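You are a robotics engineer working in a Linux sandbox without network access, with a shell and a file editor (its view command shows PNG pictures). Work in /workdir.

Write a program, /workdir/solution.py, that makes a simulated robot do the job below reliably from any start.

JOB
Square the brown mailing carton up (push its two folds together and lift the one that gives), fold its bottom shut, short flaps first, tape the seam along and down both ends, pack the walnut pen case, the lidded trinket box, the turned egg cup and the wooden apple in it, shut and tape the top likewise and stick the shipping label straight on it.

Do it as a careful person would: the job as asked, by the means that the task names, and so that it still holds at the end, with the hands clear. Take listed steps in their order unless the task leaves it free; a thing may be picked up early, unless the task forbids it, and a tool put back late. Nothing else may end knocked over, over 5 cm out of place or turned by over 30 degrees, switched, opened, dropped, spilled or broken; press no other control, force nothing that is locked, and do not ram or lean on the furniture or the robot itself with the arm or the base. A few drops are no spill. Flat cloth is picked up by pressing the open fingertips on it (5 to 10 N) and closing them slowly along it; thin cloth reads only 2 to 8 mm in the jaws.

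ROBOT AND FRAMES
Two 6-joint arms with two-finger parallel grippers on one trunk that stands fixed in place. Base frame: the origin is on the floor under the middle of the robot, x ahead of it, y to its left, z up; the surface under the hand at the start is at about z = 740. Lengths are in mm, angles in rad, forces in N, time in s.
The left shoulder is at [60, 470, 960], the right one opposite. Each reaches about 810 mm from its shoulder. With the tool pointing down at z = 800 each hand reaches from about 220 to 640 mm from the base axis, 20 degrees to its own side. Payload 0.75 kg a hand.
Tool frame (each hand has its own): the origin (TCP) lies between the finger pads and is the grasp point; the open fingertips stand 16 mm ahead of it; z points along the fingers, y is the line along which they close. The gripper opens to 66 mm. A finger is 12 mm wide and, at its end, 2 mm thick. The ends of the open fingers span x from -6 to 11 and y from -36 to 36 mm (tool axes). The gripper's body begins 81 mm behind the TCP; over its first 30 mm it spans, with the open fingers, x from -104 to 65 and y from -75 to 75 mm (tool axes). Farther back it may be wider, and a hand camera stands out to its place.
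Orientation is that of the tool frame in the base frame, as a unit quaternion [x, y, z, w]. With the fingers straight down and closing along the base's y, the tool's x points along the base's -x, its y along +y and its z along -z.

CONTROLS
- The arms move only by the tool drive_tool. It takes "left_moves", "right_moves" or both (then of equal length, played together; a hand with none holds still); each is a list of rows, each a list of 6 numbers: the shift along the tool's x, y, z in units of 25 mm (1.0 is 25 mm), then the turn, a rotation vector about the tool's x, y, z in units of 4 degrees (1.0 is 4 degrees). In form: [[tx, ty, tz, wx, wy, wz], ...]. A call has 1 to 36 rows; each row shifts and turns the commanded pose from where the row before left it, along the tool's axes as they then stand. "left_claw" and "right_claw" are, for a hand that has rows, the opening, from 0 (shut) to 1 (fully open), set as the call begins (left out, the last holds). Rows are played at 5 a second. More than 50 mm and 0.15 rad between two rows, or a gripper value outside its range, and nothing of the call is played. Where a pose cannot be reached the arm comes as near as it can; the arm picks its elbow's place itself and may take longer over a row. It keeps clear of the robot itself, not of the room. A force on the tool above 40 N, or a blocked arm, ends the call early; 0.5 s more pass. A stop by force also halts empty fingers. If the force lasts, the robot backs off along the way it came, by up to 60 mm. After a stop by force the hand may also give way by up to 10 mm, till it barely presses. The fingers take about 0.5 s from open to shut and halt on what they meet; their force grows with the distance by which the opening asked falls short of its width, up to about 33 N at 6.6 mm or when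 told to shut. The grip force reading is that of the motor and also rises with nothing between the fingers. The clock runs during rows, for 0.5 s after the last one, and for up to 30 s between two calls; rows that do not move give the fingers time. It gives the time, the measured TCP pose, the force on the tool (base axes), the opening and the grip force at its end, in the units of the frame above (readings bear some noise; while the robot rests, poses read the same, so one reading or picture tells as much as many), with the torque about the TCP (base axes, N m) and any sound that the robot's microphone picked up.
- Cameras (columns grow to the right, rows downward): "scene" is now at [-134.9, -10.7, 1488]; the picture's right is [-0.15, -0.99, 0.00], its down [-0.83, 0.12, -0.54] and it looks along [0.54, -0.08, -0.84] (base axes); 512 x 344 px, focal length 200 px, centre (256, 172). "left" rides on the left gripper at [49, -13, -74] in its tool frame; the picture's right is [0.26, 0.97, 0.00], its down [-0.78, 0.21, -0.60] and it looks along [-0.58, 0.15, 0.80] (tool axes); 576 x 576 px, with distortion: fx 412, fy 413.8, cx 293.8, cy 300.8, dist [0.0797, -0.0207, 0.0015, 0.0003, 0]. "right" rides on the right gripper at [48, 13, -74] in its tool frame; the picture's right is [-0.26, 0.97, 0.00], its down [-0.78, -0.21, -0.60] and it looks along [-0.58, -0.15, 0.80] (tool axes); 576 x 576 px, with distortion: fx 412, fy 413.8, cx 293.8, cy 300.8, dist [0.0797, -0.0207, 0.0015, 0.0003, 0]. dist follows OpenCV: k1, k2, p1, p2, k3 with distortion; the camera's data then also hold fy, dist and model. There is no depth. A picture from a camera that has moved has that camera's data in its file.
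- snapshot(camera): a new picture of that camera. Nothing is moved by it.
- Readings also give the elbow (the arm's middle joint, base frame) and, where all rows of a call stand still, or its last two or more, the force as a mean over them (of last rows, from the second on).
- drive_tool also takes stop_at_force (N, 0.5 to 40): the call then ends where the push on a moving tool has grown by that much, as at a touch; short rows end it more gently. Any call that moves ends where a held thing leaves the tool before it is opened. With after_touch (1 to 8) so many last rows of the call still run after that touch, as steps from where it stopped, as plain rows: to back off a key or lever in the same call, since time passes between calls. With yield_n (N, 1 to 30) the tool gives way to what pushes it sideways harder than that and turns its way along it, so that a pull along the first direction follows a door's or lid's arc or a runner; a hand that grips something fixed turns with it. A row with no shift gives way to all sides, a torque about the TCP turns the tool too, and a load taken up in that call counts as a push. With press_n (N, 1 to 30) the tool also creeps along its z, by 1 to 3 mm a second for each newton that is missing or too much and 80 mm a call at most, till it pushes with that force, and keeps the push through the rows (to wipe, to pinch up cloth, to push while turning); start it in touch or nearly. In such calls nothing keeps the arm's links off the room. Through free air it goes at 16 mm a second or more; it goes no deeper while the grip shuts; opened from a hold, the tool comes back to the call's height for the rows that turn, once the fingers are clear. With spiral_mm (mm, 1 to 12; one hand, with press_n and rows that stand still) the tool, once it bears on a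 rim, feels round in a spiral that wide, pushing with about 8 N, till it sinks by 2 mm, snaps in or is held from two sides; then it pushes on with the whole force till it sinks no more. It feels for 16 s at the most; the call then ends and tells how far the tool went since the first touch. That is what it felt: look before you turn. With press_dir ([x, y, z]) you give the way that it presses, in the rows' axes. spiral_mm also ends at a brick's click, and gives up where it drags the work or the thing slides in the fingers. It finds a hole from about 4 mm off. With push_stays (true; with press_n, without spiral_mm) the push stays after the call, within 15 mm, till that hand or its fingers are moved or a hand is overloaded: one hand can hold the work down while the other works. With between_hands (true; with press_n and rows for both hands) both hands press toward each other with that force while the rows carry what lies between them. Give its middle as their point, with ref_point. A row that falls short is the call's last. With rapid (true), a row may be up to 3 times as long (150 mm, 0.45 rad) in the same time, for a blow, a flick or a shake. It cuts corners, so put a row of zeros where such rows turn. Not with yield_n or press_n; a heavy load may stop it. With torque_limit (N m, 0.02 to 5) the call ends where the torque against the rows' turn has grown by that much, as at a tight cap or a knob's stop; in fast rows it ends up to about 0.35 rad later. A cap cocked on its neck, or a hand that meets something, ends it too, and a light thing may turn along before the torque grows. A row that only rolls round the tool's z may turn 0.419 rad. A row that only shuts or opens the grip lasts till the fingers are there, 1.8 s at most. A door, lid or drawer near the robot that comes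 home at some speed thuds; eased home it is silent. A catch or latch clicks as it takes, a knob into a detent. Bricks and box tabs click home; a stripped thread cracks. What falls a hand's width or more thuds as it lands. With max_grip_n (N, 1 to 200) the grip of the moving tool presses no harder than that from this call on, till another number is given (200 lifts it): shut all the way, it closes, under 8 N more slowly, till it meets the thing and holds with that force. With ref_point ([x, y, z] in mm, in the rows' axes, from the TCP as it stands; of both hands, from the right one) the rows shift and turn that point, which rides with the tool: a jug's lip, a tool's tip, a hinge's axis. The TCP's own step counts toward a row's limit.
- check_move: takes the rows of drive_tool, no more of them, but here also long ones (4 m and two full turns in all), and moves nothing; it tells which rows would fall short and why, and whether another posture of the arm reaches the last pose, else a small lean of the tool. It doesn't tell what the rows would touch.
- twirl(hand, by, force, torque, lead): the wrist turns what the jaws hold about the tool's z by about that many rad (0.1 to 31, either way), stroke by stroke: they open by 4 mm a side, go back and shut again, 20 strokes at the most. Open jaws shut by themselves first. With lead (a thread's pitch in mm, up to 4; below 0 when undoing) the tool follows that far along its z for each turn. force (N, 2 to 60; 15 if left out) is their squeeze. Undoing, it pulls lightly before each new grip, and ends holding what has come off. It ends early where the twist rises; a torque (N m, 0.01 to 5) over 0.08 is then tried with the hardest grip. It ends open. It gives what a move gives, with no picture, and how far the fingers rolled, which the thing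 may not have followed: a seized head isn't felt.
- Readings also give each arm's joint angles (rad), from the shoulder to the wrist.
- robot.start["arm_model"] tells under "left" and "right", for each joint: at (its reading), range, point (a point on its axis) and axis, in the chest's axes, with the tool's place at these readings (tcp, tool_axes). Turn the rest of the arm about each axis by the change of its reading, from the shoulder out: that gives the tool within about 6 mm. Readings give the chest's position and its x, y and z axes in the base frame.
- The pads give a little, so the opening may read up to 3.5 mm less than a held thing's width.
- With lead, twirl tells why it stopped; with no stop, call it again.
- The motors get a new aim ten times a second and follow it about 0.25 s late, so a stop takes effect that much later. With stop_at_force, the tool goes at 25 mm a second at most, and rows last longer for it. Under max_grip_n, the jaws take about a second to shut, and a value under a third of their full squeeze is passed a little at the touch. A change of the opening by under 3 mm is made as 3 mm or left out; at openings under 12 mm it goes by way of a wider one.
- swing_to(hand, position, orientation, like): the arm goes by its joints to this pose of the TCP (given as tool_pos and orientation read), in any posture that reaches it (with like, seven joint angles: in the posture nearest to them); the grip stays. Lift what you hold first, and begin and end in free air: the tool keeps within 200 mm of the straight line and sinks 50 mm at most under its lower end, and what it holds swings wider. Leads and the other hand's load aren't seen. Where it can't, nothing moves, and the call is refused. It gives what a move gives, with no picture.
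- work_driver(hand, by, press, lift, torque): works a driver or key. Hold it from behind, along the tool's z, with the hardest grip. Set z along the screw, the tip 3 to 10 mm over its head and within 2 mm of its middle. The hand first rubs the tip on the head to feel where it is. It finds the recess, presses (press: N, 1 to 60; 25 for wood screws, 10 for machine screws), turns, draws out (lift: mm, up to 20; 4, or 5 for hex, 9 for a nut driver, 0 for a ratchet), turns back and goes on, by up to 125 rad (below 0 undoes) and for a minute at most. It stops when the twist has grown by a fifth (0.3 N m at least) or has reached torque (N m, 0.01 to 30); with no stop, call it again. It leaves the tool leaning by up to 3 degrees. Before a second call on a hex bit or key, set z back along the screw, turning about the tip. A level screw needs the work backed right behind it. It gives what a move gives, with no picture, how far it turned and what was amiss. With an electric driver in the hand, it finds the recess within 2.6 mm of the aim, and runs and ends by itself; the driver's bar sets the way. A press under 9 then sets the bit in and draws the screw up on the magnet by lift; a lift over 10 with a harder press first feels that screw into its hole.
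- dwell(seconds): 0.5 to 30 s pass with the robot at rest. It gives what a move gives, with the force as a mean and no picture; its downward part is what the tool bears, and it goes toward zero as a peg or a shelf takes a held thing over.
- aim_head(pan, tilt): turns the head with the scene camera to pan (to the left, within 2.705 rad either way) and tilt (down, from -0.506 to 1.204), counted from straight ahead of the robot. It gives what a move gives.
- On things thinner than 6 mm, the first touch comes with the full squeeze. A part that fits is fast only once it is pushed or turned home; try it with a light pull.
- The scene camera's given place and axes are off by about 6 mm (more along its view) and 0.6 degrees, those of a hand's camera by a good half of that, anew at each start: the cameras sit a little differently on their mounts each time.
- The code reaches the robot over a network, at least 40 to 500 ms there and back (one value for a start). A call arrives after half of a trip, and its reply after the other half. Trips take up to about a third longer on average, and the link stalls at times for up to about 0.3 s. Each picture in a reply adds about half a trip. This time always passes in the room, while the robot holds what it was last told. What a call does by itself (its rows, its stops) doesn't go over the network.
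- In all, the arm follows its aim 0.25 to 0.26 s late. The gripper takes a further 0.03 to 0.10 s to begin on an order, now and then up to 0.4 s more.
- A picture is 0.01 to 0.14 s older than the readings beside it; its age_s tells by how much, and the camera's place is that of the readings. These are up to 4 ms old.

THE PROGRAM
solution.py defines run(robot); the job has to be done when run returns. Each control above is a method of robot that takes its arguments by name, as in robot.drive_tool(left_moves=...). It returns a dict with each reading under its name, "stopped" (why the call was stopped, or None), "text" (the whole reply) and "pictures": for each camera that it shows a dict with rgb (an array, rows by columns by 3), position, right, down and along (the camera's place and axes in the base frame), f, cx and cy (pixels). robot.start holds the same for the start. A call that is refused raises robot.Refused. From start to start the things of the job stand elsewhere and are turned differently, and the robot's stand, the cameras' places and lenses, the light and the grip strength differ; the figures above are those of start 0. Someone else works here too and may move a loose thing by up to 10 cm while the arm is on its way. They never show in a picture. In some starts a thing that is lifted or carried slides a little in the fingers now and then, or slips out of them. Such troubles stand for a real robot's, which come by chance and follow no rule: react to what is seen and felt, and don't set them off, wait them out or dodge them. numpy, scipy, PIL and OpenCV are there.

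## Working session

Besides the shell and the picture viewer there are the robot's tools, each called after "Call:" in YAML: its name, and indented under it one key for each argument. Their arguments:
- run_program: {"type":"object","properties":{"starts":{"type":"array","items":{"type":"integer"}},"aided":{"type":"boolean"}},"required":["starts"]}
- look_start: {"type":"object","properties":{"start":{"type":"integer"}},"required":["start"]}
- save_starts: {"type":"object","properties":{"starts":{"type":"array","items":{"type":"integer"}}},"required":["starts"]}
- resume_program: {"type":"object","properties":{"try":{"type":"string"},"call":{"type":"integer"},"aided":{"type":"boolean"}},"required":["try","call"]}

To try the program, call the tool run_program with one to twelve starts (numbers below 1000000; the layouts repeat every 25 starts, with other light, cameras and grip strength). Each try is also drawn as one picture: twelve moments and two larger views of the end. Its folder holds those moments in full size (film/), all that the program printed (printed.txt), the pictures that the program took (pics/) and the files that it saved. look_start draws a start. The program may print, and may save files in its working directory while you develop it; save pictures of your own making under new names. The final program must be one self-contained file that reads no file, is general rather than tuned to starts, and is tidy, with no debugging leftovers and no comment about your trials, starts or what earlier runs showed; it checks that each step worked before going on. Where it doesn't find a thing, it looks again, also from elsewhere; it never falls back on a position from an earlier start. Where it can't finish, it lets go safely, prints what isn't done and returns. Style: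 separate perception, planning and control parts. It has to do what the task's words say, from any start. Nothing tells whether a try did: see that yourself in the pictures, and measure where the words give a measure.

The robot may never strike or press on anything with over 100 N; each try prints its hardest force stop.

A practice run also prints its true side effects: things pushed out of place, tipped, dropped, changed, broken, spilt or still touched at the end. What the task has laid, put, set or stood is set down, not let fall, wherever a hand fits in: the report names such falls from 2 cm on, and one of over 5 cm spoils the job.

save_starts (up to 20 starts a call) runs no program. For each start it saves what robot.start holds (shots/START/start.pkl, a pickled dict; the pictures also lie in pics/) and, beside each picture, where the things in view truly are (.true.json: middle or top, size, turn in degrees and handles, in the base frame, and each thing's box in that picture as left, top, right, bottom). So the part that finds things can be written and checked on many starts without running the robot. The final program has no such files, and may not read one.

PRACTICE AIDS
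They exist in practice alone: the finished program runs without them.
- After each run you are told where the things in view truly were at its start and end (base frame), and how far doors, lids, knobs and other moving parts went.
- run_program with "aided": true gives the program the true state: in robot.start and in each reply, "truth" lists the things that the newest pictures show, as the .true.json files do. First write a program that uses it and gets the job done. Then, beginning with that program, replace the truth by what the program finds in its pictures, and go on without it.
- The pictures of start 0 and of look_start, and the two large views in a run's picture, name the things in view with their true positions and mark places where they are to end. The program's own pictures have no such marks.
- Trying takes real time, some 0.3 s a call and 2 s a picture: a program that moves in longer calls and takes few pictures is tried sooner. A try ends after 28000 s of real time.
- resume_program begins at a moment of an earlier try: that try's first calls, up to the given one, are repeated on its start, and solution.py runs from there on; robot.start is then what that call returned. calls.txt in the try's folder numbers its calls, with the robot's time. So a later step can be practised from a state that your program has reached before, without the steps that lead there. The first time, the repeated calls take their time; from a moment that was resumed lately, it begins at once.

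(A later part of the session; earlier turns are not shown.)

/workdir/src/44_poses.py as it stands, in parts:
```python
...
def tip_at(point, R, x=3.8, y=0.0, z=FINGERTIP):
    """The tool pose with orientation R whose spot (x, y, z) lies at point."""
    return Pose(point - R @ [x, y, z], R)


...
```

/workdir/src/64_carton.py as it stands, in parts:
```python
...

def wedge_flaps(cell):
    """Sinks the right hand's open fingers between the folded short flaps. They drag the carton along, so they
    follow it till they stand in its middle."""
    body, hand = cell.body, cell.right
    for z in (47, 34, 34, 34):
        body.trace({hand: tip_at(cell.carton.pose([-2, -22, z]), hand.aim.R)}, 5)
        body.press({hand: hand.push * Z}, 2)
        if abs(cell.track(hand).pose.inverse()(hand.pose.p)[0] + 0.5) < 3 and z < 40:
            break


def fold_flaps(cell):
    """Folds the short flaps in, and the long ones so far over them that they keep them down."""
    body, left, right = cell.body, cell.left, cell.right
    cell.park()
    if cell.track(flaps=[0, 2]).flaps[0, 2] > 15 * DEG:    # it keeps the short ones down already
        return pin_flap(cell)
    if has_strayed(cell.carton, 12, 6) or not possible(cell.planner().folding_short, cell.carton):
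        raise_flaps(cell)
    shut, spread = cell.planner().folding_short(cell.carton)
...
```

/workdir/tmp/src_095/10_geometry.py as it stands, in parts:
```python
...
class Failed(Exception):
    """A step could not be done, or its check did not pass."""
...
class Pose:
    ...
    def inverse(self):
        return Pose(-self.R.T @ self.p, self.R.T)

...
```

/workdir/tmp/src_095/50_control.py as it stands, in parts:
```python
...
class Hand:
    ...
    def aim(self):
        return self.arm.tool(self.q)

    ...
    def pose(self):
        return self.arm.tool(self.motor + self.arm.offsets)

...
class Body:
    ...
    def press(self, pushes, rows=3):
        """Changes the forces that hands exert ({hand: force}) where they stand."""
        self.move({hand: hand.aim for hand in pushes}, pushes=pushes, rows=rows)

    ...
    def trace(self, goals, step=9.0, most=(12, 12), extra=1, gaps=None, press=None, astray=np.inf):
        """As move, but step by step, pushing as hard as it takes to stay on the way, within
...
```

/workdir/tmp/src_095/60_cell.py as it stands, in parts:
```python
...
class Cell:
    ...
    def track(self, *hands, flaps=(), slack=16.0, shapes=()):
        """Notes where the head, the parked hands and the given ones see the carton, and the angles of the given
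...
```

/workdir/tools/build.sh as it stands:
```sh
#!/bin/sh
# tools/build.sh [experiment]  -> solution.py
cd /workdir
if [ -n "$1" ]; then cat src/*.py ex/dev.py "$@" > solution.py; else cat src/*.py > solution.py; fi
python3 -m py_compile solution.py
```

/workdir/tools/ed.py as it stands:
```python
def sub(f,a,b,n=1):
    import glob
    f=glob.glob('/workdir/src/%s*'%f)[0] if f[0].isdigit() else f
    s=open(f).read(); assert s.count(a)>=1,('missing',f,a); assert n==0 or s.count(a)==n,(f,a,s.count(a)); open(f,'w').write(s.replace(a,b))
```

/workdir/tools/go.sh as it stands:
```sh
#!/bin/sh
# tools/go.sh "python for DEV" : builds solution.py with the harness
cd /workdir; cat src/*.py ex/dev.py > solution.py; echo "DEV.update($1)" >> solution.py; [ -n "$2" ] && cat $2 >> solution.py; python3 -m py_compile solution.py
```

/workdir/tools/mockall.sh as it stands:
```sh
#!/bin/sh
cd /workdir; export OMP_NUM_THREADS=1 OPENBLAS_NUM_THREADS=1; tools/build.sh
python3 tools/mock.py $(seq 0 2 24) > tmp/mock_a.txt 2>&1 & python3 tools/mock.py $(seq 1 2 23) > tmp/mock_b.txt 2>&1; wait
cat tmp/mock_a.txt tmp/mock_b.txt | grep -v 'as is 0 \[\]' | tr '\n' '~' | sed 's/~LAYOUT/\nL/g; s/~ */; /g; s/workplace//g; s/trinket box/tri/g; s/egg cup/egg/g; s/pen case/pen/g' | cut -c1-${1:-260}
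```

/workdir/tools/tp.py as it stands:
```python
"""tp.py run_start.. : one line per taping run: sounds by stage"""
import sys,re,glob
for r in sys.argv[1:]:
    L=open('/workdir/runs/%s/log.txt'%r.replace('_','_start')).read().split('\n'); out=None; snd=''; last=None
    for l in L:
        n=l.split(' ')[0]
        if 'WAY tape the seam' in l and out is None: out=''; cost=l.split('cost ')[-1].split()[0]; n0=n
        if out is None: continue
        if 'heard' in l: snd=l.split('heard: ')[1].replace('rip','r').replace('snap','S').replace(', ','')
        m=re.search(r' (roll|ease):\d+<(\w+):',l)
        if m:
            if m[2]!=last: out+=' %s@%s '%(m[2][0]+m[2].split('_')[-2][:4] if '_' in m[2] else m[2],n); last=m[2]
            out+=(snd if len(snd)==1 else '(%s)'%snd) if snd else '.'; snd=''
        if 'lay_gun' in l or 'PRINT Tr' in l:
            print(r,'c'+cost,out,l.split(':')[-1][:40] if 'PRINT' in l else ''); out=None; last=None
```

```bash
cd /workdir && cat > tmp/e3.py <<'E'
import sys,re; sys.path.append('tools')
from ed import sub
s=open('src/64_carton.py').read()
old=s[s.index('def wedge_flaps'):s.index('def fold_flaps')]
sub('64',old,'''def wedge_flaps(cell):
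    """Makes the right hand's open fingers a wedge between the folded short flaps. They sink before they slide to
    the middle, or the far flap would spring up past them, and they follow the carton as they drag it along."""
    body, hand = cell.body, cell.right
    for along in (6, -1, -2, -2):
        body.trace({hand: tip_at(cell.carton.pose([along, -22, 34]), hand.aim.R)}, 5)
        body.press({hand: hand.push * Z}, 2)
        off = cell.track().pose.inverse()(hand.pose.p)[0]
        if off < -7.5:
            raise Failed("a short flap has sprung up")
        if off < 3.5:
            return


''')
E
python3 tmp/e3.py; W=170 tools/lg.sh 097_186 365 450; tools/mv.sh 097_186 425 444 | cut -c1-150; sed -n 1,185p src/66_taping.py
```

```text
365 TRACK hold_shut:2910<tape:3266 [361.3 -76.6 861.8] yaw -47.5 lean 93.0 [90. 88. 34. 88.] err [2.4 0.7 0.8] spread 1.9 yaw -0.0 1.1s
365 WAY hold the flaps down room 60 cost 0 left
386 snap scene bbf=90 btf=-0 bw=90 fbf=90 ftf=3 lbf=90 ltf=1 lw=90 rbf=90
387 TRACK hold_shut:2928<tape:3266 [361.5 -75.8 861.8] yaw -46.9 lean 90.0 [90. 90. 90. 90.] err [3.3 2. 0.8] spread 0.9 yaw -0.5 0.2s
393 SIGHT tape gun right True [ 479.4 -657. ] 12 err [-4.1 0.4] 0.2 age 0 0.0s
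402 SIGHT tape gun right False [ 479.4 -657. ] 12 0.2s
402 GONE False
409 WAY tape the seam room 16 cost 0 right
412 snap scene bbf=90 btf=-0 bw=90 fbf=90 ftf=3 lbf=90 ltf=1 lw=90
412 TRACK __init__:2944<tape:3268 [363. -76.5 861.8] yaw -46.9 lean 90.0 [90. 90. 90. 90.] err [4.5 1.3 0.8] spread 0.7 yaw -0.4 0.1s
413 snap scene bbf=90 btf=-0 bw=90 fbf=90 ftf=3 lbf=90 ltf=1 lw=90
414 HELD (([-1.5, 0. , 2.1]), ([ 0. , -8.7, 0. ])) 0.5s
414 WAY tape the seam room 18 cost 11 right
419 TEXT heard: rip
423 TEXT heard: rip
424 TEXT heard: rip
431 TEXT heard: rip
433 TEXT heard: rip
433 WAY hold the carton room 55 cost 0 left
443 TEXT heard: snap
443 PRINT Trouble with the step 'tape the bottom': the roller doesn't run along the seam.
443 at attempt:3297 > <lambda>:3203 > tape:3268 > lay:3083 > along_seam:3042
443 PRINT failed at call 443
446 snap scene bbf=90 bw=90 fbf=90 lbf=90 ltf=1 lw=90 rbf=90 rw=90
447 HELD (([ -5.5, 0. , -13.6]), ([0. , 6.7, 0. ])) 0.3s
450 snap scene bbf=90 bw=90 fbf=90 ftf=3 lbf=90 ltf=1 lw=90
425 roll:2989| r [439 -158 912] lag [4 -4 0] F [4 -4 -7] push [-2 4 1] gap 22
426 roll:2989| r [438 -157 916] lag [5 -5 -3] F [5 -1 -6] push [-0 1 1] gap 22
427 ease:2996| r [440 -161 937] lag [3 -1 3] F [1 0 -7] push [0 0 0] gap 22
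428 roll:2989| r [431 -150 941] lag [1 0 2] F [4 0 -5] push [2 0 1] gap 22
429 roll:2989| r [427 -144 934] lag [-1 0 1] F [4 1 -4] push [2 1 2] gap 21
430 roll:2989| r [424 -139 935] lag [-2 0 -0] F [3 2 -5] push [2 0 2] gap 21
431 TEXT heard: rip
431 roll:2989| r [425 -144 925] lag [-3 4 0] F [1 0 4] push [1 0 -4] gap 21
432 roll:2989| r [420 -140 925] lag [-1 3 1] F [2 -1 6] push [1 1 -8] gap 21
433 TEXT heard: rip
433 along_seam:3029| l [310 -20 959] lag [0 -0 1] F [0 -1 -1] gap 34
433 WAY hold the carton room 55 cost 0 left
434 begin:2200| l [371 13 948] lag [-1 -0 3] F [1 0 1] gap 40
435 settle:2110| l [370 13 950] lag [0 -0 2] F [5 -4 0] gap 40
436 along_seam:3032| l [369 13 927] lag [1 -0 -0] F [0 0 7] gap 39
437 along_seam:3033| l [369 13 927] lag [1 -0 0] F [1 0 19] push [-0 -0 -18] gap 39
438 roll:2989| r [418 -136 924] lag [-0 1 -0] F [2 1 4] push [2 2 -9] gap 21
439 roll:2989| r [415 -134 924] lag [-0 1 -0] F [-1 -1 4] push [2 2 -9] gap 21
440 roll:2989| r [405 -122 924] lag [0 0 0] F [0 -2 2] push [2 3 -9] gap 21
441 roll:2989| r [386 -103 924] lag [0 0 0] F [0 -1 3] push [2 3 -9] gap 21
442 roll:2989| r [367 -80 923] lag [-1 0 0] F [0 -3 5] push [3 4 -11] gap 21
443 TEXT heard: snap
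443 roll:2989| r [346 -58 923] lag [-1 1 0] F [0 -3 6] push [2 4 -12] gap 21
443 PRINT Trouble with the step 'tape the bottom': the roller doesn't run along the seam.
443 at attempt:3297 > <lambda>:3203 > tape:3268 > lay:3083 > along_seam:3042
443 PRINT failed at call 443
444 release:2499| r [308 -36 1109] lag [0 -0 0] F [0 -2 -3] gap 21
# ======================================================================================
# The job: tape and label
# ======================================================================================


class TapeRun:
    """One strip of tape, laid by the right hand with the gun while the left presses on the flaps.
    A stage of it is the roller's x and z in the carton's frame, and the rise of the gun's handle.
    The gun is heard to rip for every few centimetres that stick, and to snap where the tape parts."""

    OUT, TOP = END + ROLLER_RADIUS, LID + ROLLER_RADIUS

    def __init__(self, cell):
        self.cell, self.body, self.hand = cell, cell.body, cell.right
        cell.begin(cell.planner().taping(cell.carton))
        self.carton = cell.track()
        cell.has_slid(self.hand, 3)
        grip = self.hand.held[1].inverse()
        if (np.linalg.norm(grip(FINGERTIP * Z) - GUN_GRIP(FINGERTIP * Z)) > 10 or grip.apart(GUN_GRIP)[1] > 20 * DEG
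                or self.hand.gap > GUN.width + 5.5):
            raise Failed("the tape gun has slid in the fingers")
        self.way = cell.planner().taping(self.carton, grip)
        self.far_rise, self.near_rise, self.grip = self.way.detail
        self.ahead, self.across = -self.carton.pose.R[:, 0], self.carton.pose.R[:, 1]
        self.hand.point = self.hand.held[1](ROLLER)
        self.offset = np.zeros(3)    # what the roller's place reads more than it is felt to be
        self.snug = self.hand.gap

    @property
    def twist(self):
        """How far the gun has turned about the tool's z, its handle prying the fingers open."""
        hand, tool = self.hand, self.hand.pose
        torque = np.cross(tool.R @ hand.held[1](GUN_CENTRE), -hand.load * Z) - np.cross(tool.R @ hand.point, hand.push)
        return np.sign(torque @ tool.R[:, 2]) * 5 * DEG * np.clip(hand.gap - self.snug, 0, 4)

    @property
    def give(self):
        """How far the roller has yielded by that."""
        return self.hand.pose.R @ np.cross(self.twist * Z, self.hand.point) @ self.carton.pose.R

    @property
    def roller(self):
        return self.carton.pose.inverse()(self.hand.pose(self.hand.point)) + self.give - self.offset

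    def feel(self, at, axis=0, most=16):
        """Notes that the face on which the roller is pressed puts it at that place on the axis."""
        offset = self.offset[axis] + self.roller[axis] - at
        if abs(offset) > most + 6 and self.cell.has_slid(self.hand, 22):
            raise Failed("the tape gun has slid in the fingers")
        self.offset[axis] = np.clip(offset, -most, most)

    def roll(self, stages, press=None):
        """Goes through stages, pressing the roller on with press. Returns what was heard."""
        mark = len(self.body.sounds)
        way = np.zeros(3) if press is None else unit(press) @ self.carton.pose.R
        for x, z, rise in stages:
            self.snug = min(self.snug, self.hand.gap)
            x, _, z = np.array([x, 0, z]) + self.offset - self.give * (1 - np.abs(way))
            pose = roller_pose(self.carton, x, z, rise - max(self.twist / DEG, 0)) @ self.grip
            self.hand.lean_in(12, 12, press)
            self.body.move({self.hand: pose}, 60, rows=2)
        return self.body.sounds[mark:]

    def ease(self, stage):
        """Goes to a stage with no push but what it takes to stay over the seam."""
        push = self.hand.push @ self.across * self.across
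        pose = roller_pose(self.carton, stage[0] + self.offset[0], *stage[1:]) @ self.grip
        self.body.move({self.hand: pose}, 50, rows=2, pushes={self.hand: push})

    def up_far_wall(self):
        out, rise, left = self.OUT, self.far_rise, self.cell.left
        self.body.press({left: left.push * [1, 1, 0] - 16 * Z}, 2)
        for force in (6, 8, 10):
            self.roll([(out + 10, 8, rise - 15), (out + 6, 6, rise), (out + 4, 4, rise)])
            self.roll([(out, 4, rise)], 0.6 * force * self.ahead)
            self.feel(out)
            self.roll([(out, 4, rise)], force * self.ahead)
            self.feel(out)
            if "rip" in self.roll([(out, z, rise) for z in (8, 19, 30)], force * self.ahead):
                return
            self.ease((out + 12, 25, rise))
        raise Failed("the tape doesn't catch")

    def over_far_edge(self):
        """Lifts the roller over the ends of the long flaps, on which it would hook."""
        out, top, rise = self.OUT, self.TOP, min(self.far_rise - 5, 142)
        self.roll([(out, 38, rise), (out, 45, rise)], 5.5 * self.ahead)
        self.roll([(out, 46, 128)], 1.5 * self.ahead)
        self.feel(out)
        for x in (92, 82):
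            self.ease((out + 3, top + 14, 112))
            self.roll([(out - 8, top + 14, 104), (x, top + 13, 96), (x, top + 9, 92)])
            self.roll([(x, top, 90)], -4 * Z)
            self.roll([(x - 4, top, 90)], -8 * Z)
            if self.roller[0] < 100 and self.roller[2] > top - 12:
                return
        raise Failed("the roller doesn't get over the edge")

    def along_seam(self):
        body, left, force = self.body, self.cell.left, 9.5
        body.move({left: left.aim.shifted(30 * Z)}, 40, pushes={left: 0 * Z})
        aside = self.cell.planner().holding_aside(self.carton)
        self.cell.begin(aside)
        body.move({left: aside[1]}, 40)
        body.press({left: -18 * Z}, 4)
        for x, rise in ((85, 78), (82, 68), (68, 68)):
            self.feel(self.TOP, 2, 11)
            self.roll([(x, self.TOP, rise)], -force * Z)
        for x, rise in zip(range(38, -91, -32), (68, 68, 68, 64, 58)):
            self.offset[0] /= 2    # it was felt with the gun turned far from this
            self.feel(self.TOP, 2, 11)
            force += 1.5 * ("rip" not in self.roll([(x, self.TOP, rise)], -force * Z))
            if force > 13 or self.roller[0] > x + 20:
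                raise Failed("the roller doesn't run along the seam")

    def at_near_wall(self, z, off=0):
        return -self.OUT - off, z, near_wall_rise(self.near_rise, z)

    def over_near_edge(self):
        """Rolls on till the roller is felt to drop, and brings it to the wall below the edge."""
        level = max(self.roller[2], self.TOP - 3)
        for x in range(-100, -150, -7):
            self.roll([(x, self.TOP - 1, 44)], -5.5 * Z)
            if x < -105 and self.roller[2] < level - 7:
                break
        self.offset = X * min(x + self.offset[0] + self.OUT - 6, 0)
        self.ease(self.at_near_wall(45, 4))
        self.roll([self.at_near_wall(43, 3)])
        self.roll([self.at_near_wall(41)], -2.5 * self.ahead)

    def down_near_wall(self):
        """Rolls down, never back, as the pull of the tape keeps the gun from twisting."""
        z, force, heard = 41, 4.8, ""
        while z > 3:
            self.feel(-self.OUT)
            z = max(min(z - 6.5, self.roller[2] - 3), 3)
            heard += self.roll([self.at_near_wall(z)], -force * self.ahead)
            force = min(force + 1.4 * ("rip" not in heard and z < 30), 8)

    def cut(self):
        """Tilts the blade into the tape, and draws the gun away."""
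        for (z, force), angle in itertools.product(((4, 3.5), (16, 5), (28, 6)), (41, 49, 56, 62, 68)):
            if self.roll([(-self.OUT, z, angle)], -force * self.ahead).endswith("snap"):
                break
        self.body.move({self.hand: self.way[-1]}, 30, pushes={self.hand: 0 * Z})
        if not self.body.sounds.endswith("snap"):
            raise Failed("the blade doesn't cut the tape")

    def lay(self):
        """Lays the strip. False if it has parted on the way."""
        body, left = self.body, self.cell.left
        self.up_far_wall()
        body.sounds = ""
        self.over_far_edge()
        self.along_seam()
        self.over_near_edge()
        whole = "snap" not in body.sounds
        self.down_near_wall()
        self.cut()
        self.hand.point = np.zeros(3)
        body.move({self.hand: self.way[-1].shifted(60 * Z)}, 50)
        body.press({left: 0 * Z}, 2)
        body.move({left: left.retreat(90)})
        return whole


def check_tape(cell):
    """Looks at the seam from both ends. Glare may hide the tape on top from one of them. The roller
    can be pressed harder on the far end, so a near end that is still bare is to become the far one."""
    cell.park()
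    carton, seam, ends = cell.track(), [], []
    for end, hand in ((-1, cell.left), (1, cell.right)):
        outward, across = end * carton.pose.R[:, 0], carton.pose.R[:, 1]
        directions = [outward + up * Z + side * across for up in (1.0, 1.5) for side in (0, -0.4, 0.4)]
        view = cell.look_at([hand], carton.pose([end * (END - 15), 0, LID]), 280, directions) or cell.eyes.view()
        cell.park(hand)
        seam.append(taped_share(view, carton, [[x, 0, LID] for x in range(-95, 100, 10)]))
        ends.append(taped_share(view, carton, [[end * END, 0, z] for z in range(16, 44, 5)]))
    if ends[0] < 0.7 <= ends[1]:
        cell.carton = carton.reversed()
    if min(max(seam), *ends) < 0.7:
        raise Failed("the tape isn't on all of the seam")


def take_label(cell):
```

```bash
cd /workdir && python3 tools/tp.py 097_187 097_191 097_186 096_181 | cut -c1-260; grep -h "SHARE\|share" runs/097_start187/log.txt runs/097_start191/log.txt | cut -c1-60 | tr '\n' ';' | cut -c1-1200; tools/mockall.sh 200 | grep -v "OK calls" ; grep -c "OK calls" tmp/mock_?.txt; grep "HIT\|NEAR\|FAIL" tmp/mock_?.txt | cut -d: -f2- | sort | uniq -c | sort -rn | head; tools/go.sh "tries=12"
```

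```text
097_187 c0  ufar@470 ...r...r ofar@478 r......r. aalon@492 r..rrrr. onear@500 ...... dnear@506 ....S cut@511 ............... 
097_187 c0  ufar@679 ...r...r ofar@687 r......r. aalon@701 r.r.rr..  the roller doesn't run along the seam.
097_187 c0  ufar@796 ...r...r ofar@804 r.......r aalon@818 r.rrrrrr onear@826 r...r dnear@831 r..... cut@837 ..S 
097_187 c36  ufar@1476 ...r...r ofar@1484 r......rr aalon@1497 ..r.rrrr onear@1505 r..... dnear@1511 ..... cut@1516 .........S 
097_187 c36  ufar@1683 ...r...r ofar@1691 .r.....r. aalon@1704 r..rrrrr onear@1712 r...r dnear@1717 ..... cut@1722 ........S 
097_191 c0  ufar@394 ...r...r ofar@402 .r.....rr aalon@415 ...rrrrr onear@423 r....r dnear@429 r..r.. cut@435 .S 
097_191 c36  ufar@842 ...r...r ofar@850 r......r. aalon@863 r..(rr)rrrr onear@871 ..... dnear@876 .... cut@880 ...S 
097_191 c36  ufar@1047 ...r...r ofar@1055 r......r. aalon@1068 r..rrrrr onear@1076 ..... dnear@1081 .... cut@1085 .....S 
097_186 c0  ufar@416 ...r...r ofar@424 r......r. aalon@438 r....S  the roller doesn't run along the seam.
097_186 c0  ufar@537 ...r...r ofar@545 r......r. aalon@559 r.rrrrrr onear@567 r....r dnear@573 .r..r. cut@579 .S 
097_186 c36  ufar@993 ...r...r ofar@1001 r......r. aalon@1015 r.rrrrrr onear@1023 r.... dnear@1028 r.... cut@1033 ..S 
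096_181 c0  ufar@437 ......rr ofar@445 .......r. aalon@460 r.rrrrrr onear@468 r..... dnear@474 r..r. cut@479 ..S 
096_181 c36  ufar@888 ...r(Sr)...(Sr)...r...r ofar@905 .......r. aalon@918 .r.rrrrr onear@926 r..... dnear@932 ..... cut@937 .....S 
096_181 c36  ufar@1109 ....r..r ofar@1117 r.......r aalon@1130 r.rrrrrr onear@1138 ..... dnear@1143 .... cut@1147 ........S 
tmp/mock_a.txt:13
tmp/mock_b.txt:12
      1    HIT right apple 0 arrive:2116<close_in:2348
```

Call:
run_program:
  starts: [183,185,189,192,194,188,195,196,197,198,199,182]
  aided: true

```text
start 183: the program ran to its end; ended at 1850 s after 1121 calls; force stops 0; side effects: none; picture: runs/098_start183/film.png
truly, at the start (base frame, mm): brown mailing carton middle [381.0, -166.0, 742.0], turned -73.0 degrees; walnut pen case middle [608.0, -129.0, 753.0], turned -177.0 degrees; brown mailing carton inside top [338.0, -179.0, 813.0], turned -73.0 degrees; lidded trinket box middle [348.0, 94.0, 761.0], turned 77.0 degrees; turned egg cup middle [297.0, 12.0, 761.0], turned -122.0 degrees; wooden apple middle [465.0, 20.0, 760.0], turned 117.0 degrees; shipping label middle [610.0, 31.0, 815.0], turned -84.0 degrees; brown mailing carton back wall middle [421.0, -300.0, 751.0], turned to 178.0 degrees (shut 90.0, open 0.0); brown mailing carton left wall middle [371.0, -132.0, 748.0], turned to 2.0 degrees (shut 90.0, open 0.0); brown mailing carton back bottom flap middle [339.0, -325.0, 751.0], turned to 0.0 degrees (shut 90.0, open 0.0); brown mailing carton front bottom flap middle [298.0, -191.0, 742.0], turned to 0.0 degrees (shut 90.0, open 0.0); brown mailing carton left bottom flap middle [292.0, -156.0, 748.0], turned to 0.0 degrees (shut 90.0, open 0.0); brown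 mailing carton back top flap middle [504.0, -275.0, 751.0], turned to 0.0 degrees (shut 90.0, open 0.0); brown mailing carton front top flap middle [464.0, -141.0, 742.0], turned to 0.0 degrees (shut 90.0, open 0.0); brown mailing carton left top flap middle [450.0, -109.0, 748.0], turned to 0.0 degrees (shut 90.0, open 0.0); red tape gun middle [425.0, -500.0, 769.0], turned 13.0 degrees
truly, at the end (base frame, mm): brown mailing carton middle [430.0, -37.0, 792.0], turned -48.0 degrees; shipping label middle [401.0, -61.0, 845.0], turned -137.0 degrees; red tape gun middle [425.0, -503.0, 769.0], turned 11.0 degrees
truly, parts that move: brown mailing carton back wall turns from 90 (shut) to 0 (open) degrees: 178 at the start, 45 to 178 on the way, 90.1 at the end; brown mailing carton left wall turns from 90 (shut) to 0 (open) degrees: 2 at the start, 2 to 135 on the way, 89.9 at the end; brown mailing carton back bottom flap turns from 90 (shut) to 0 (open) degrees: 0 at the start, 0 to 90.2 on the way, 90 at the end; brown mailing carton front bottom flap turns from 90 (shut) to 0 (open) degrees: 0 at the start, 0 to 90.4 on the way, 90 at the end; brown mailing carton left bottom flap turns from 90 (shut) to 0 (open) degrees: 0 at the start, 0 to 94.6 on the way, 89.7 at the end; brown mailing carton back top flap turns from 90 (shut) to 0 (open) degrees: 0 at the start, -119.2 to 90.4 on the way, 90.2 at the end; brown mailing carton front top flap turns from 90 (shut) to 0 (open) degrees: 0 at the start, -117.8 to 90.3 on the way, 90.2 at the end; brown mailing carton left top flap turns from 90 (shut) to 0 (open) degrees: 0 at the start, 0 to 95.6 on the way, 89.9 at the end
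Trouble with the step 'make room': a move was stopped (stopped in row 3 (right hand): the held thing left the tool; the commanded pose is now the measured one).
failed at call 82
Trouble with the step 'let go': a move was stopped (stopped in row 1 (right hand): the held thing left the tool; the commanded pose is now the measured one).
Trouble with the step 'tape the bottom': a move was stopped (stopped in row 7 (right hand): the held thing left the tool; the commanded pose is now the measured one).
failed at call 413
Trouble with the step 'pack the apple': the apple has been moved.
failed at call 742
Trouble with the step 'pack the apple': a move was stopped (stopped in row 1 (right hand): the held thing left the tool; the commanded pose is now the measured one).
failed at call 764
ended at call 1121

start 185: the program ran to its end; ended at 2799 s after 1373 calls; force stops 0; side effects: none; picture: runs/098_start185/film.png
truly, at the start (base frame, mm): walnut pen case middle [657.0, -160.0, 753.0], turned -100.0 degrees; brown mailing carton inside top [329.0, -156.0, 813.0], turned -80.0 degrees; lidded trinket box middle [325.0, 135.0, 761.0], turned -115.0 degrees; turned egg cup middle [635.0, 125.0, 761.0], turned -127.0 degrees; wooden apple middle [493.0, 60.0, 760.0], turned 128.0 degrees; shipping label middle [589.0, 12.0, 815.0], turned -98.0 degrees; brown mailing carton back wall middle [397.0, -287.0, 751.0], turned to 178.0 degrees (shut 90.0, open 0.0); brown mailing carton back bottom flap middle [312.0, -301.0, 751.0], turned to 0.0 degrees (shut 90.0, open 0.0); brown mailing carton left wall middle [368.0, -114.0, 748.0], turned to 2.0 degrees (shut 90.0, open 0.0); brown mailing carton front bottom flap middle [288.0, -163.0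, 742.0], turned to 0.0 degrees (shut 90.0, open 0.0); brown mailing carton left bottom flap middle [286.0, -128.0, 748.0], turned to 0.0 degrees (shut 90.0, open 0.0); brown mailing carton back top flap middle [482.0, -272.0, 751.0], turned to 0.0 degrees (shut 90.0, open 0.0); brown mailing carton front top flap middle [459.0, -134.0, 742.0], turned to 0.0 degrees (shut 90.0, open 0.0); brown mailing carton left top flap middle [449.0, -100.0, 748.0], turned to 0.0 degrees (shut 90.0, open 0.0); red tape gun middle [454.0, -483.0, 769.0], turned 19.0 degrees; vane hub middle [650.0, 565.0, 753.0], turned -90.0 degrees
truly, at the end (base frame, mm): brown mailing carton middle [340.0, -129.0, 792.0], turned 138.0 degrees; shipping label middle [368.0, -100.0, 845.0], turned -132.0 degrees; red tape gun middle [451.0, -489.0, 769.0], turned 19.0 degrees
truly, parts that move: brown mailing carton back wall turns from 90 (shut) to 0 (open) degrees: 178 at the start, 45 to 178 on the way, 89.6 at the end; brown mailing carton back bottom flap turns from 90 (shut) to 0 (open) degrees: 0 at the start, 0 to 90.3 on the way, 90 at the end; brown mailing carton left wall turns from 90 (shut) to 0 (open) degrees: 2 at the start, 2 to 135 on the way, 90.4 at the end; brown mailing carton front bottom flap turns from 90 (shut) to 0 (open) degrees: 0 at the start, 0 to 90.3 on the way, 90 at the end; brown mailing carton left bottom flap turns from 90 (shut) to 0 (open) degrees: 0 at the start, 0 to 94.8 on the way, 89.7 at the end; brown mailing carton back top flap turns from 90 (shut) to 0 (open) degrees: 0 at the start, -120.1 to 90.3 on the way, 90 at the end; brown mailing carton front top flap turns from 90 (shut) to 0 (open) degrees: 0 at the start, -117.3 to 90.3 on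 the way, 90 at the end; brown mailing carton left top flap turns from 90 (shut) to 0 (open) degrees: 0 at the start, 0 to 95 on the way, 89.7 at the end
Trouble with the step 'tape the top': the tape isn't on all of the seam.
failed at call 984
Trouble with the step 'tape the top': the roller doesn't run along the seam.
failed at call 1142
ended at call 1373

start 189: the program ran to its end; ended at 2521 s after 1607 calls; force stops 0; side effects: none; picture: runs/098_start189/film.png
truly, at the start (base frame, mm): brown mailing carton middle [407.0, -147.0, 742.0], turned -93.0 degrees; walnut pen case middle [646.0, -175.0, 753.0], turned -80.0 degrees; brown mailing carton inside top [362.0, -144.0, 813.0], turned -93.0 degrees; lidded trinket box middle [582.0, -11.0, 761.0], turned -37.0 degrees; turned egg cup middle [354.0, 25.0, 761.0], turned -161.0 degrees; wooden apple middle [545.0, 83.0, 760.0], turned -143.0 degrees; shipping label middle [666.0, 105.0, 815.0], turned -94.0 degrees; brown mailing carton left bottom flap middle [327.0, -107.0, 748.0], turned to 0.0 degrees (shut 90.0, open 0.0); brown mailing carton left wall middle [409.0, -112.0, 748.0], turned to 2.0 degrees (shut 90.0, open 0.0); brown mailing carton back wall middle [398.0, -286.0, 751.0], turned to 178.0 degrees (shut 90.0, open 0.0); brown mailing carton back bottom flap middle [312.0, -281.0, 751.0], turned to 0.0 degrees (shut 90.0, open 0.0); brown mailing carton front bottom flap middle [321.0, -142.0, 742.0], turned to 0.0 degrees (shut 90.0, open 0.0); brown mailing carton back top flap middle [485.0, -292.0, 751.0], turned to 0.0 degrees (shut 90.0, open 0.0); brown mailing carton left top flap middle [491.0, -117.0, 748.0], turned to 0.0 degrees (shut 90.0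, open 0.0); brown mailing carton front top flap middle [493.0, -152.0, 742.0], turned to 0.0 degrees (shut 90.0, open 0.0); label feeder middle [699.0, 103.0, 777.0], turned -94.0 degrees
truly, at the end (base frame, mm): brown mailing carton middle [421.0, -16.0, 792.0], turned -48.0 degrees; walnut pen case middle [360.0, -71.0, 760.0], turned 133.0 degrees; lidded trinket box middle [401.0, -37.0, 765.0], turned -82.0 degrees; turned egg cup middle [384.0, -95.0, 794.0], turned 118.0 degrees; shipping label middle [666.0, 105.0, 815.0], turned -94.0 degrees
truly, parts that move: brown mailing carton left bottom flap turns from 90 (shut) to 0 (open) degrees: 0 at the start, 0 to 93.7 on the way, 89.7 at the end; brown mailing carton left wall turns from 90 (shut) to 0 (open) degrees: 2 at the start, 2 to 135 on the way, 90.1 at the end; brown mailing carton back wall turns from 90 (shut) to 0 (open) degrees: 178 at the start, 45 to 178 on the way, 89.9 at the end; brown mailing carton back bottom flap turns from 90 (shut) to 0 (open) degrees: 0 at the start, -0.8 to 90.3 on the way, 90.1 at the end; brown mailing carton front bottom flap turns from 90 (shut) to 0 (open) degrees: 0 at the start, -3 to 90.4 on the way, 89.9 at the end; brown mailing carton back top flap turns from 90 (shut) to 0 (open) degrees: 0 at the start, -122.4 to 8.5 on the way, -13.9 at the end; brown mailing carton left top flap turns from 90 (shut) to 0 (open) degrees: 0 at the start, 0 to 96.9 on the way, 57.3 at the end; brown mailing carton front top flap turns from 90 (shut) to 0 (open) degrees: 0 at the start, -117.4 to 5.7 on the way, -15.7 at the end
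Trouble with the step 'tape the bottom': a move was stopped (stopped in row 16 (right hand): the held thing left the tool; the commanded pose is now the measured one).
failed at call 506
Trouble with the step 'fold the top shut': there is no room or reach to pinch the long flap.
failed at call 945
Trouble with the step 'fold the top shut': there is no room or reach to pinch the long flap.
failed at call 1034
Trouble with the step 'fold the top shut': there is no room or reach to pinch the long flap.
failed at call 1126
Trouble with the step 'fold the top shut': there is no room or reach to pinch the long flap.
failed at call 1219
Trouble with the step 'fold the top shut': there is no room or reach to pinch the long flap.
failed at call 1311
Trouble with the step 'fold the top shut': there is no room or reach to pinch the long flap.
failed at call 1404
Trouble with the step 'fold the top shut': there is no room or reach to pinch the long flap.
failed at call 1495
Trouble with the step 'fold the top shut': there is no room or reach to pinch the long flap.
failed at call 1593
Not done from fold the top shut call 1607

start 192: the program ran to its end; ended at 1945 s after 1079 calls; force stops 0; side effects: none; picture: runs/098_start192/film.png
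truly, at the start (base frame, mm): brown mailing carton middle [425.0, -132.0, 742.0], turned -93.0 degrees; walnut pen case middle [590.0, -140.0, 753.0], turned 91.0 degrees; brown mailing carton inside top [380.0, -129.0, 813.0], turned -93.0 degrees; lidded trinket box middle [410.0, 57.0, 761.0], turned -61.0 degrees; turned egg cup middle [675.0, -163.0, 761.0], turned -79.0 degrees; wooden apple middle [311.0, 50.0, 760.0], turned -69.0 degrees; shipping label middle [618.0, 109.0, 815.0], turned -107.0 degrees; brown mailing carton back wall middle [416.0, -272.0, 751.0], turned to 178.0 degrees (shut 90.0, open 0.0); brown mailing carton back top flap middle [502.0, -277.0, 751.0], turned to 0.0 degrees (shut 90.0, open 0.0); brown mailing carton back bottom flap middle [330.0, -266.0, 751.0], turned to 0.0 degrees (shut 90.0, open 0.0); brown mailing carton left bottom flap middle [345.0, -92.0, 748.0], turned to 0.0 degrees (shut 90.0, open 0.0); brown mailing carton front top flap middle [511.0, -137.0, 742.0], turned to 0.0 degrees (shut 90.0, open 0.0); brown mailing carton left wall middle [427.0, -97.0, 748.0], turned to 2.0 degrees (shut 90.0, open 0.0); brown mailing carton left top flap middle [509.0, -102.0, 748.0], turned to 0.0 degrees (shut 90.0, open 0.0); brown mailing carton front bottom flap middle [339.0, -127.0, 742.0], turned to 0.0 degrees (shut 90.0, open 0.0); red tape gun middle [493.0, -553.0, 769.0], turned 10.0 degrees
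truly, at the end (base frame, mm): brown mailing carton middle [432.0, -35.0, 792.0], turned -51.0 degrees; shipping label middle [405.0, -55.0, 845.0], turned -141.0 degrees
truly, parts that move: brown mailing carton back wall turns from 90 (shut) to 0 (open) degrees: 178 at the start, 45 to 178 on the way, 89.9 at the end; brown mailing carton back top flap turns from 90 (shut) to 0 (open) degrees: 0 at the start, -118.8 to 90.3 on the way, 90.2 at the end; brown mailing carton back bottom flap turns from 90 (shut) to 0 (open) degrees: 0 at the start, -2.1 to 90.3 on the way, 90 at the end; brown mailing carton left bottom flap turns from 90 (shut) to 0 (open) degrees: 0 at the start, 0 to 96.8 on the way, 89.7 at the end; brown mailing carton front top flap turns from 90 (shut) to 0 (open) degrees: 0 at the start, -117 to 90.3 on the way, 90.2 at the end; brown mailing carton left wall turns from 90 (shut) to 0 (open) degrees: 2 at the start, 2 to 135 on the way, 90.1 at the end; brown mailing carton left top flap turns from 90 (shut) to 0 (open) degrees: 0 at the start, 0 to 94.3 on the way, 89.9 at the end; brown mailing carton front bottom flap turns from 90 (shut) to 0 (open) degrees: 0 at the start, -2.3 to 90.3 on the way, 90 at the end
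Trouble with the step 'make room': a hand is held up.
failed at call 175
ended at call 1079

start 194: the program ran to its end; ended at 1788 s after 783 calls; force stops 0; side effects: tape gun on the floor; picture: runs/098_start194/film.png
truly, at the start (base frame, mm): brown mailing carton middle [468.0, -26.0, 742.0], turned -82.0 degrees; walnut pen case middle [675.0, -151.0, 753.0], turned -90.0 degrees; brown mailing carton inside top [424.0, -32.0, 813.0], turned -82.0 degrees; lidded trinket box middle [318.0, 168.0, 761.0], turned 63.0 degrees; turned egg cup middle [423.0, 127.0, 761.0], turned -4.0 degrees; wooden apple middle [432.0, 204.0, 760.0], turned -64.0 degrees; shipping label middle [649.0, 173.0, 815.0], turned -88.0 degrees; brown mailing carton left bottom flap middle [382.0, -3.0, 748.0], turned to 0.0 degrees (shut 90.0, open 0.0); brown mailing carton left wall middle [464.0, 8.0, 748.0], turned to 2.0 degrees (shut 90.0, open 0.0); brown mailing carton front bottom flap middle [383.0, -38.0, 742.0], turned to 0.0 degrees (shut 90.0, open 0.0); brown mailing carton left top flap middle [545.0, 19.0, 748.0], turned to 0.0 degrees (shut 90.0, open 0.0); brown mailing carton front top flap middle [554.0, -15.0, 742.0], turned to 0.0 degrees (shut 90.0, open 0.0); brown mailing carton back bottom flap middle [401.0, -177.0, 751.0], turned to 0.0 degrees (shut 90.0, open 0.0); label feeder middle [682.0, 174.0, 777.0], turned -88.0 degrees; brown mailing carton back wall middle [487.0, -165.0, 751.0], turned to 178.0 degrees (shut 90.0, open 0.0); brown mailing carton back top flap middle [573.0, -154.0, 751.0], turned to 0.0 degrees (shut 90.0, open 0.0)
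truly, at the end (base frame, mm): brown mailing carton middle [395.0, -105.0, 742.0], turned -84.0 degrees; walnut pen case middle [675.0, -151.0, 753.0], turned -90.0 degrees; brown mailing carton inside top [351.0, -110.0, 813.0], turned -84.0 degrees; lidded trinket box middle [327.0, -507.0, 761.0], turned -146.0 degrees; turned egg cup middle [521.0, -351.0, 761.0], turned -98.0 degrees; wooden apple middle [432.0, 204.0, 760.0], turned -64.0 degrees; shipping label middle [649.0, 173.0, 815.0], turned -88.0 degrees
truly, parts that move: brown mailing carton left bottom flap turns from 90 (shut) to 0 (open) degrees: 0 at the start, 0 to 0 on the way, 0 at the end; brown mailing carton left wall turns from 90 (shut) to 0 (open) degrees: 2 at the start, 2 to 2 on the way, 2 at the end; brown mailing carton front bottom flap turns from 90 (shut) to 0 (open) degrees: 0 at the start, 0 to 0 on the way, 0 at the end; brown mailing carton left top flap turns from 90 (shut) to 0 (open) degrees: 0 at the start, 0 to 0 on the way, 0 at the end; brown mailing carton front top flap turns from 90 (shut) to 0 (open) degrees: 0 at the start, 0 to 0 on the way, 0 at the end; brown mailing carton back bottom flap turns from 90 (shut) to 0 (open) degrees: 0 at the start, 0 to 0 on the way, 0 at the end; brown mailing carton back wall turns from 90 (shut) to 0 (open) degrees: 178 at the start, 178 to 178 on the way, 178 at the end; brown mailing carton back top flap turns from 90 (shut) to 0 (open) degrees: 0 at the start, 0 to 0 on the way, 0 at the end
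Trouble with the step 'make room': the tape gun isn't to be seen.
failed at call 282
Trouble with the step 'make room': the tape gun isn't to be seen.
failed at call 356
Trouble with the step 'make room': the tape gun isn't to be seen.
failed at call 426
Trouble with the step 'make room': the tape gun isn't to be seen.
failed at call 499
Trouble with the step 'make room': the tape gun isn't to be seen.
failed at call 568
Trouble with the step 'make room': the tape gun isn't to be seen.
failed at call 637
Trouble with the step 'make room': the tape gun isn't to be seen.
failed at call 705
Trouble with the step 'make room': the tape gun isn't to be seen.
failed at call 775
Not done from make room call 783

start 188: the program ran to its end; ended at 1803 s after 1106 calls; force stops 0; side effects: none; picture: runs/098_start188/film.png
truly, at the start (base frame, mm): brown mailing carton middle [434.0, -127.0, 742.0], turned -94.0 degrees; walnut pen case middle [669.0, -128.0, 753.0], turned -63.0 degrees; brown mailing carton inside top [390.0, -124.0, 813.0], turned -94.0 degrees; lidded trinket box middle [380.0, 60.0, 761.0], turned 75.0 degrees; turned egg cup middle [386.0, 141.0, 761.0], turned 141.0 degrees; wooden apple middle [456.0, 30.0, 760.0], turned -93.0 degrees; shipping label middle [593.0, 45.0, 815.0], turned -66.0 degrees; brown mailing carton back wall middle [424.0, -267.0, 751.0], turned to 178.0 degrees (shut 90.0, open 0.0); brown mailing carton back bottom flap middle [338.0, -261.0, 751.0], turned to 0.0 degrees (shut 90.0, open 0.0); brown mailing carton back top flap middle [511.0, -273.0, 751.0], turned to 0.0 degrees (shut 90.0, open 0.0); brown mailing carton left bottom flap middle [354.0, -87.0, 748.0], turned to 0.0 degrees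 (shut 90.0, open 0.0); brown mailing carton front bottom flap middle [348.0, -121.0, 742.0], turned to 0.0 degrees (shut 90.0, open 0.0); brown mailing carton left wall middle [437.0, -92.0, 748.0], turned to 2.0 degrees (shut 90.0, open 0.0); red tape gun middle [470.0, -467.0, 769.0], turned 10.0 degrees; brown mailing carton front top flap middle [520.0, -134.0, 742.0], turned to 0.0 degrees (shut 90.0, open 0.0); brown mailing carton left top flap middle [519.0, -98.0, 748.0], turned to 0.0 degrees (shut 90.0, open 0.0)
truly, at the end (base frame, mm): brown mailing carton middle [438.0, -34.0, 792.0], turned -47.0 degrees; shipping label middle [411.0, -59.0, 845.0], turned -137.0 degrees
truly, parts that move: brown mailing carton back wall turns from 90 (shut) to 0 (open) degrees: 178 at the start, 45 to 178 on the way, 89.8 at the end; brown mailing carton back bottom flap turns from 90 (shut) to 0 (open) degrees: 0 at the start, -1.5 to 90.3 on the way, 90 at the end; brown mailing carton back top flap turns from 90 (shut) to 0 (open) degrees: 0 at the start, -123.2 to 90.4 on the way, 90.2 at the end; brown mailing carton left bottom flap turns from 90 (shut) to 0 (open) degrees: 0 at the start, -0.1 to 93.1 on the way, 89.7 at the end; brown mailing carton front bottom flap turns from 90 (shut) to 0 (open) degrees: 0 at the start, -2.2 to 90.3 on the way, 90 at the end; brown mailing carton left wall turns from 90 (shut) to 0 (open) degrees: 2 at the start, 2 to 135 on the way, 90.2 at the end; brown mailing carton front top flap turns from 90 (shut) to 0 (open) degrees: 0 at the start, -115 to 90.3 on the way, 90.2 at the end; brown mailing carton left top flap turns from 90 (shut) to 0 (open) degrees: 0 at the start, 0 to 94.5 on the way, 89.9 at the end
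Trouble with the step 'tape the top': a move was stopped (stopped in row 7 (right hand): the held thing left the tool; the commanded pose is now the measured one).
failed at call 886
ended at call 1106

start 195: the program ran to its end; ended at 1065 s after 690 calls; force stops 0; side effects: none; picture: runs/098_start195/film.png
truly, at the start (base frame, mm): brown mailing carton middle [405.0, -150.0, 742.0], turned -90.0 degrees; walnut pen case middle [635.0, -234.0, 753.0], turned 50.0 degrees; brown mailing carton inside top [360.0, -150.0, 813.0], turned -90.0 degrees; lidded trinket box middle [581.0, -46.0, 761.0], turned -99.0 degrees; turned egg cup middle [515.0, 40.0, 761.0], turned 63.0 degrees; wooden apple middle [346.0, 152.0, 760.0], turned 65.0 degrees; shipping label middle [598.0, 80.0, 815.0], turned -90.0 degrees; brown mailing carton back wall middle [405.0, -290.0, 751.0], turned to 178.0 degrees (shut 90.0, open 0.0); brown mailing carton back bottom flap middle [319.0, -290.0, 751.0], turned to 0.0 degrees (shut 90.0, open 0.0); brown mailing carton back top flap middle [491.0, -290.0, 751.0], turned to 0.0 degrees (shut 90.0, open 0.0); brown mailing carton left bottom flap middle [323.0, -115.0, 748.0], turned to 0.0 degrees (shut 90.0, open 0.0); brown mailing carton left wall middle [405.0, -115.0, 748.0], turned to 2.0 degrees (shut 90.0, open 0.0); brown mailing carton front bottom flap middle [319.0, -150.0, 742.0], turned to 0.0 degrees (shut 90.0, open 0.0); brown mailing carton front top flap middle [491.0, -150.0, 742.0], turned to 0.0 degrees (shut 90.0, open 0.0); brown mailing carton left top flap middle [487.0, -115.0, 748.0], turned to 0.0 degrees (shut 90.0, open 0.0); label feeder middle [631.0, 80.0, 777.0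], turned -90.0 degrees
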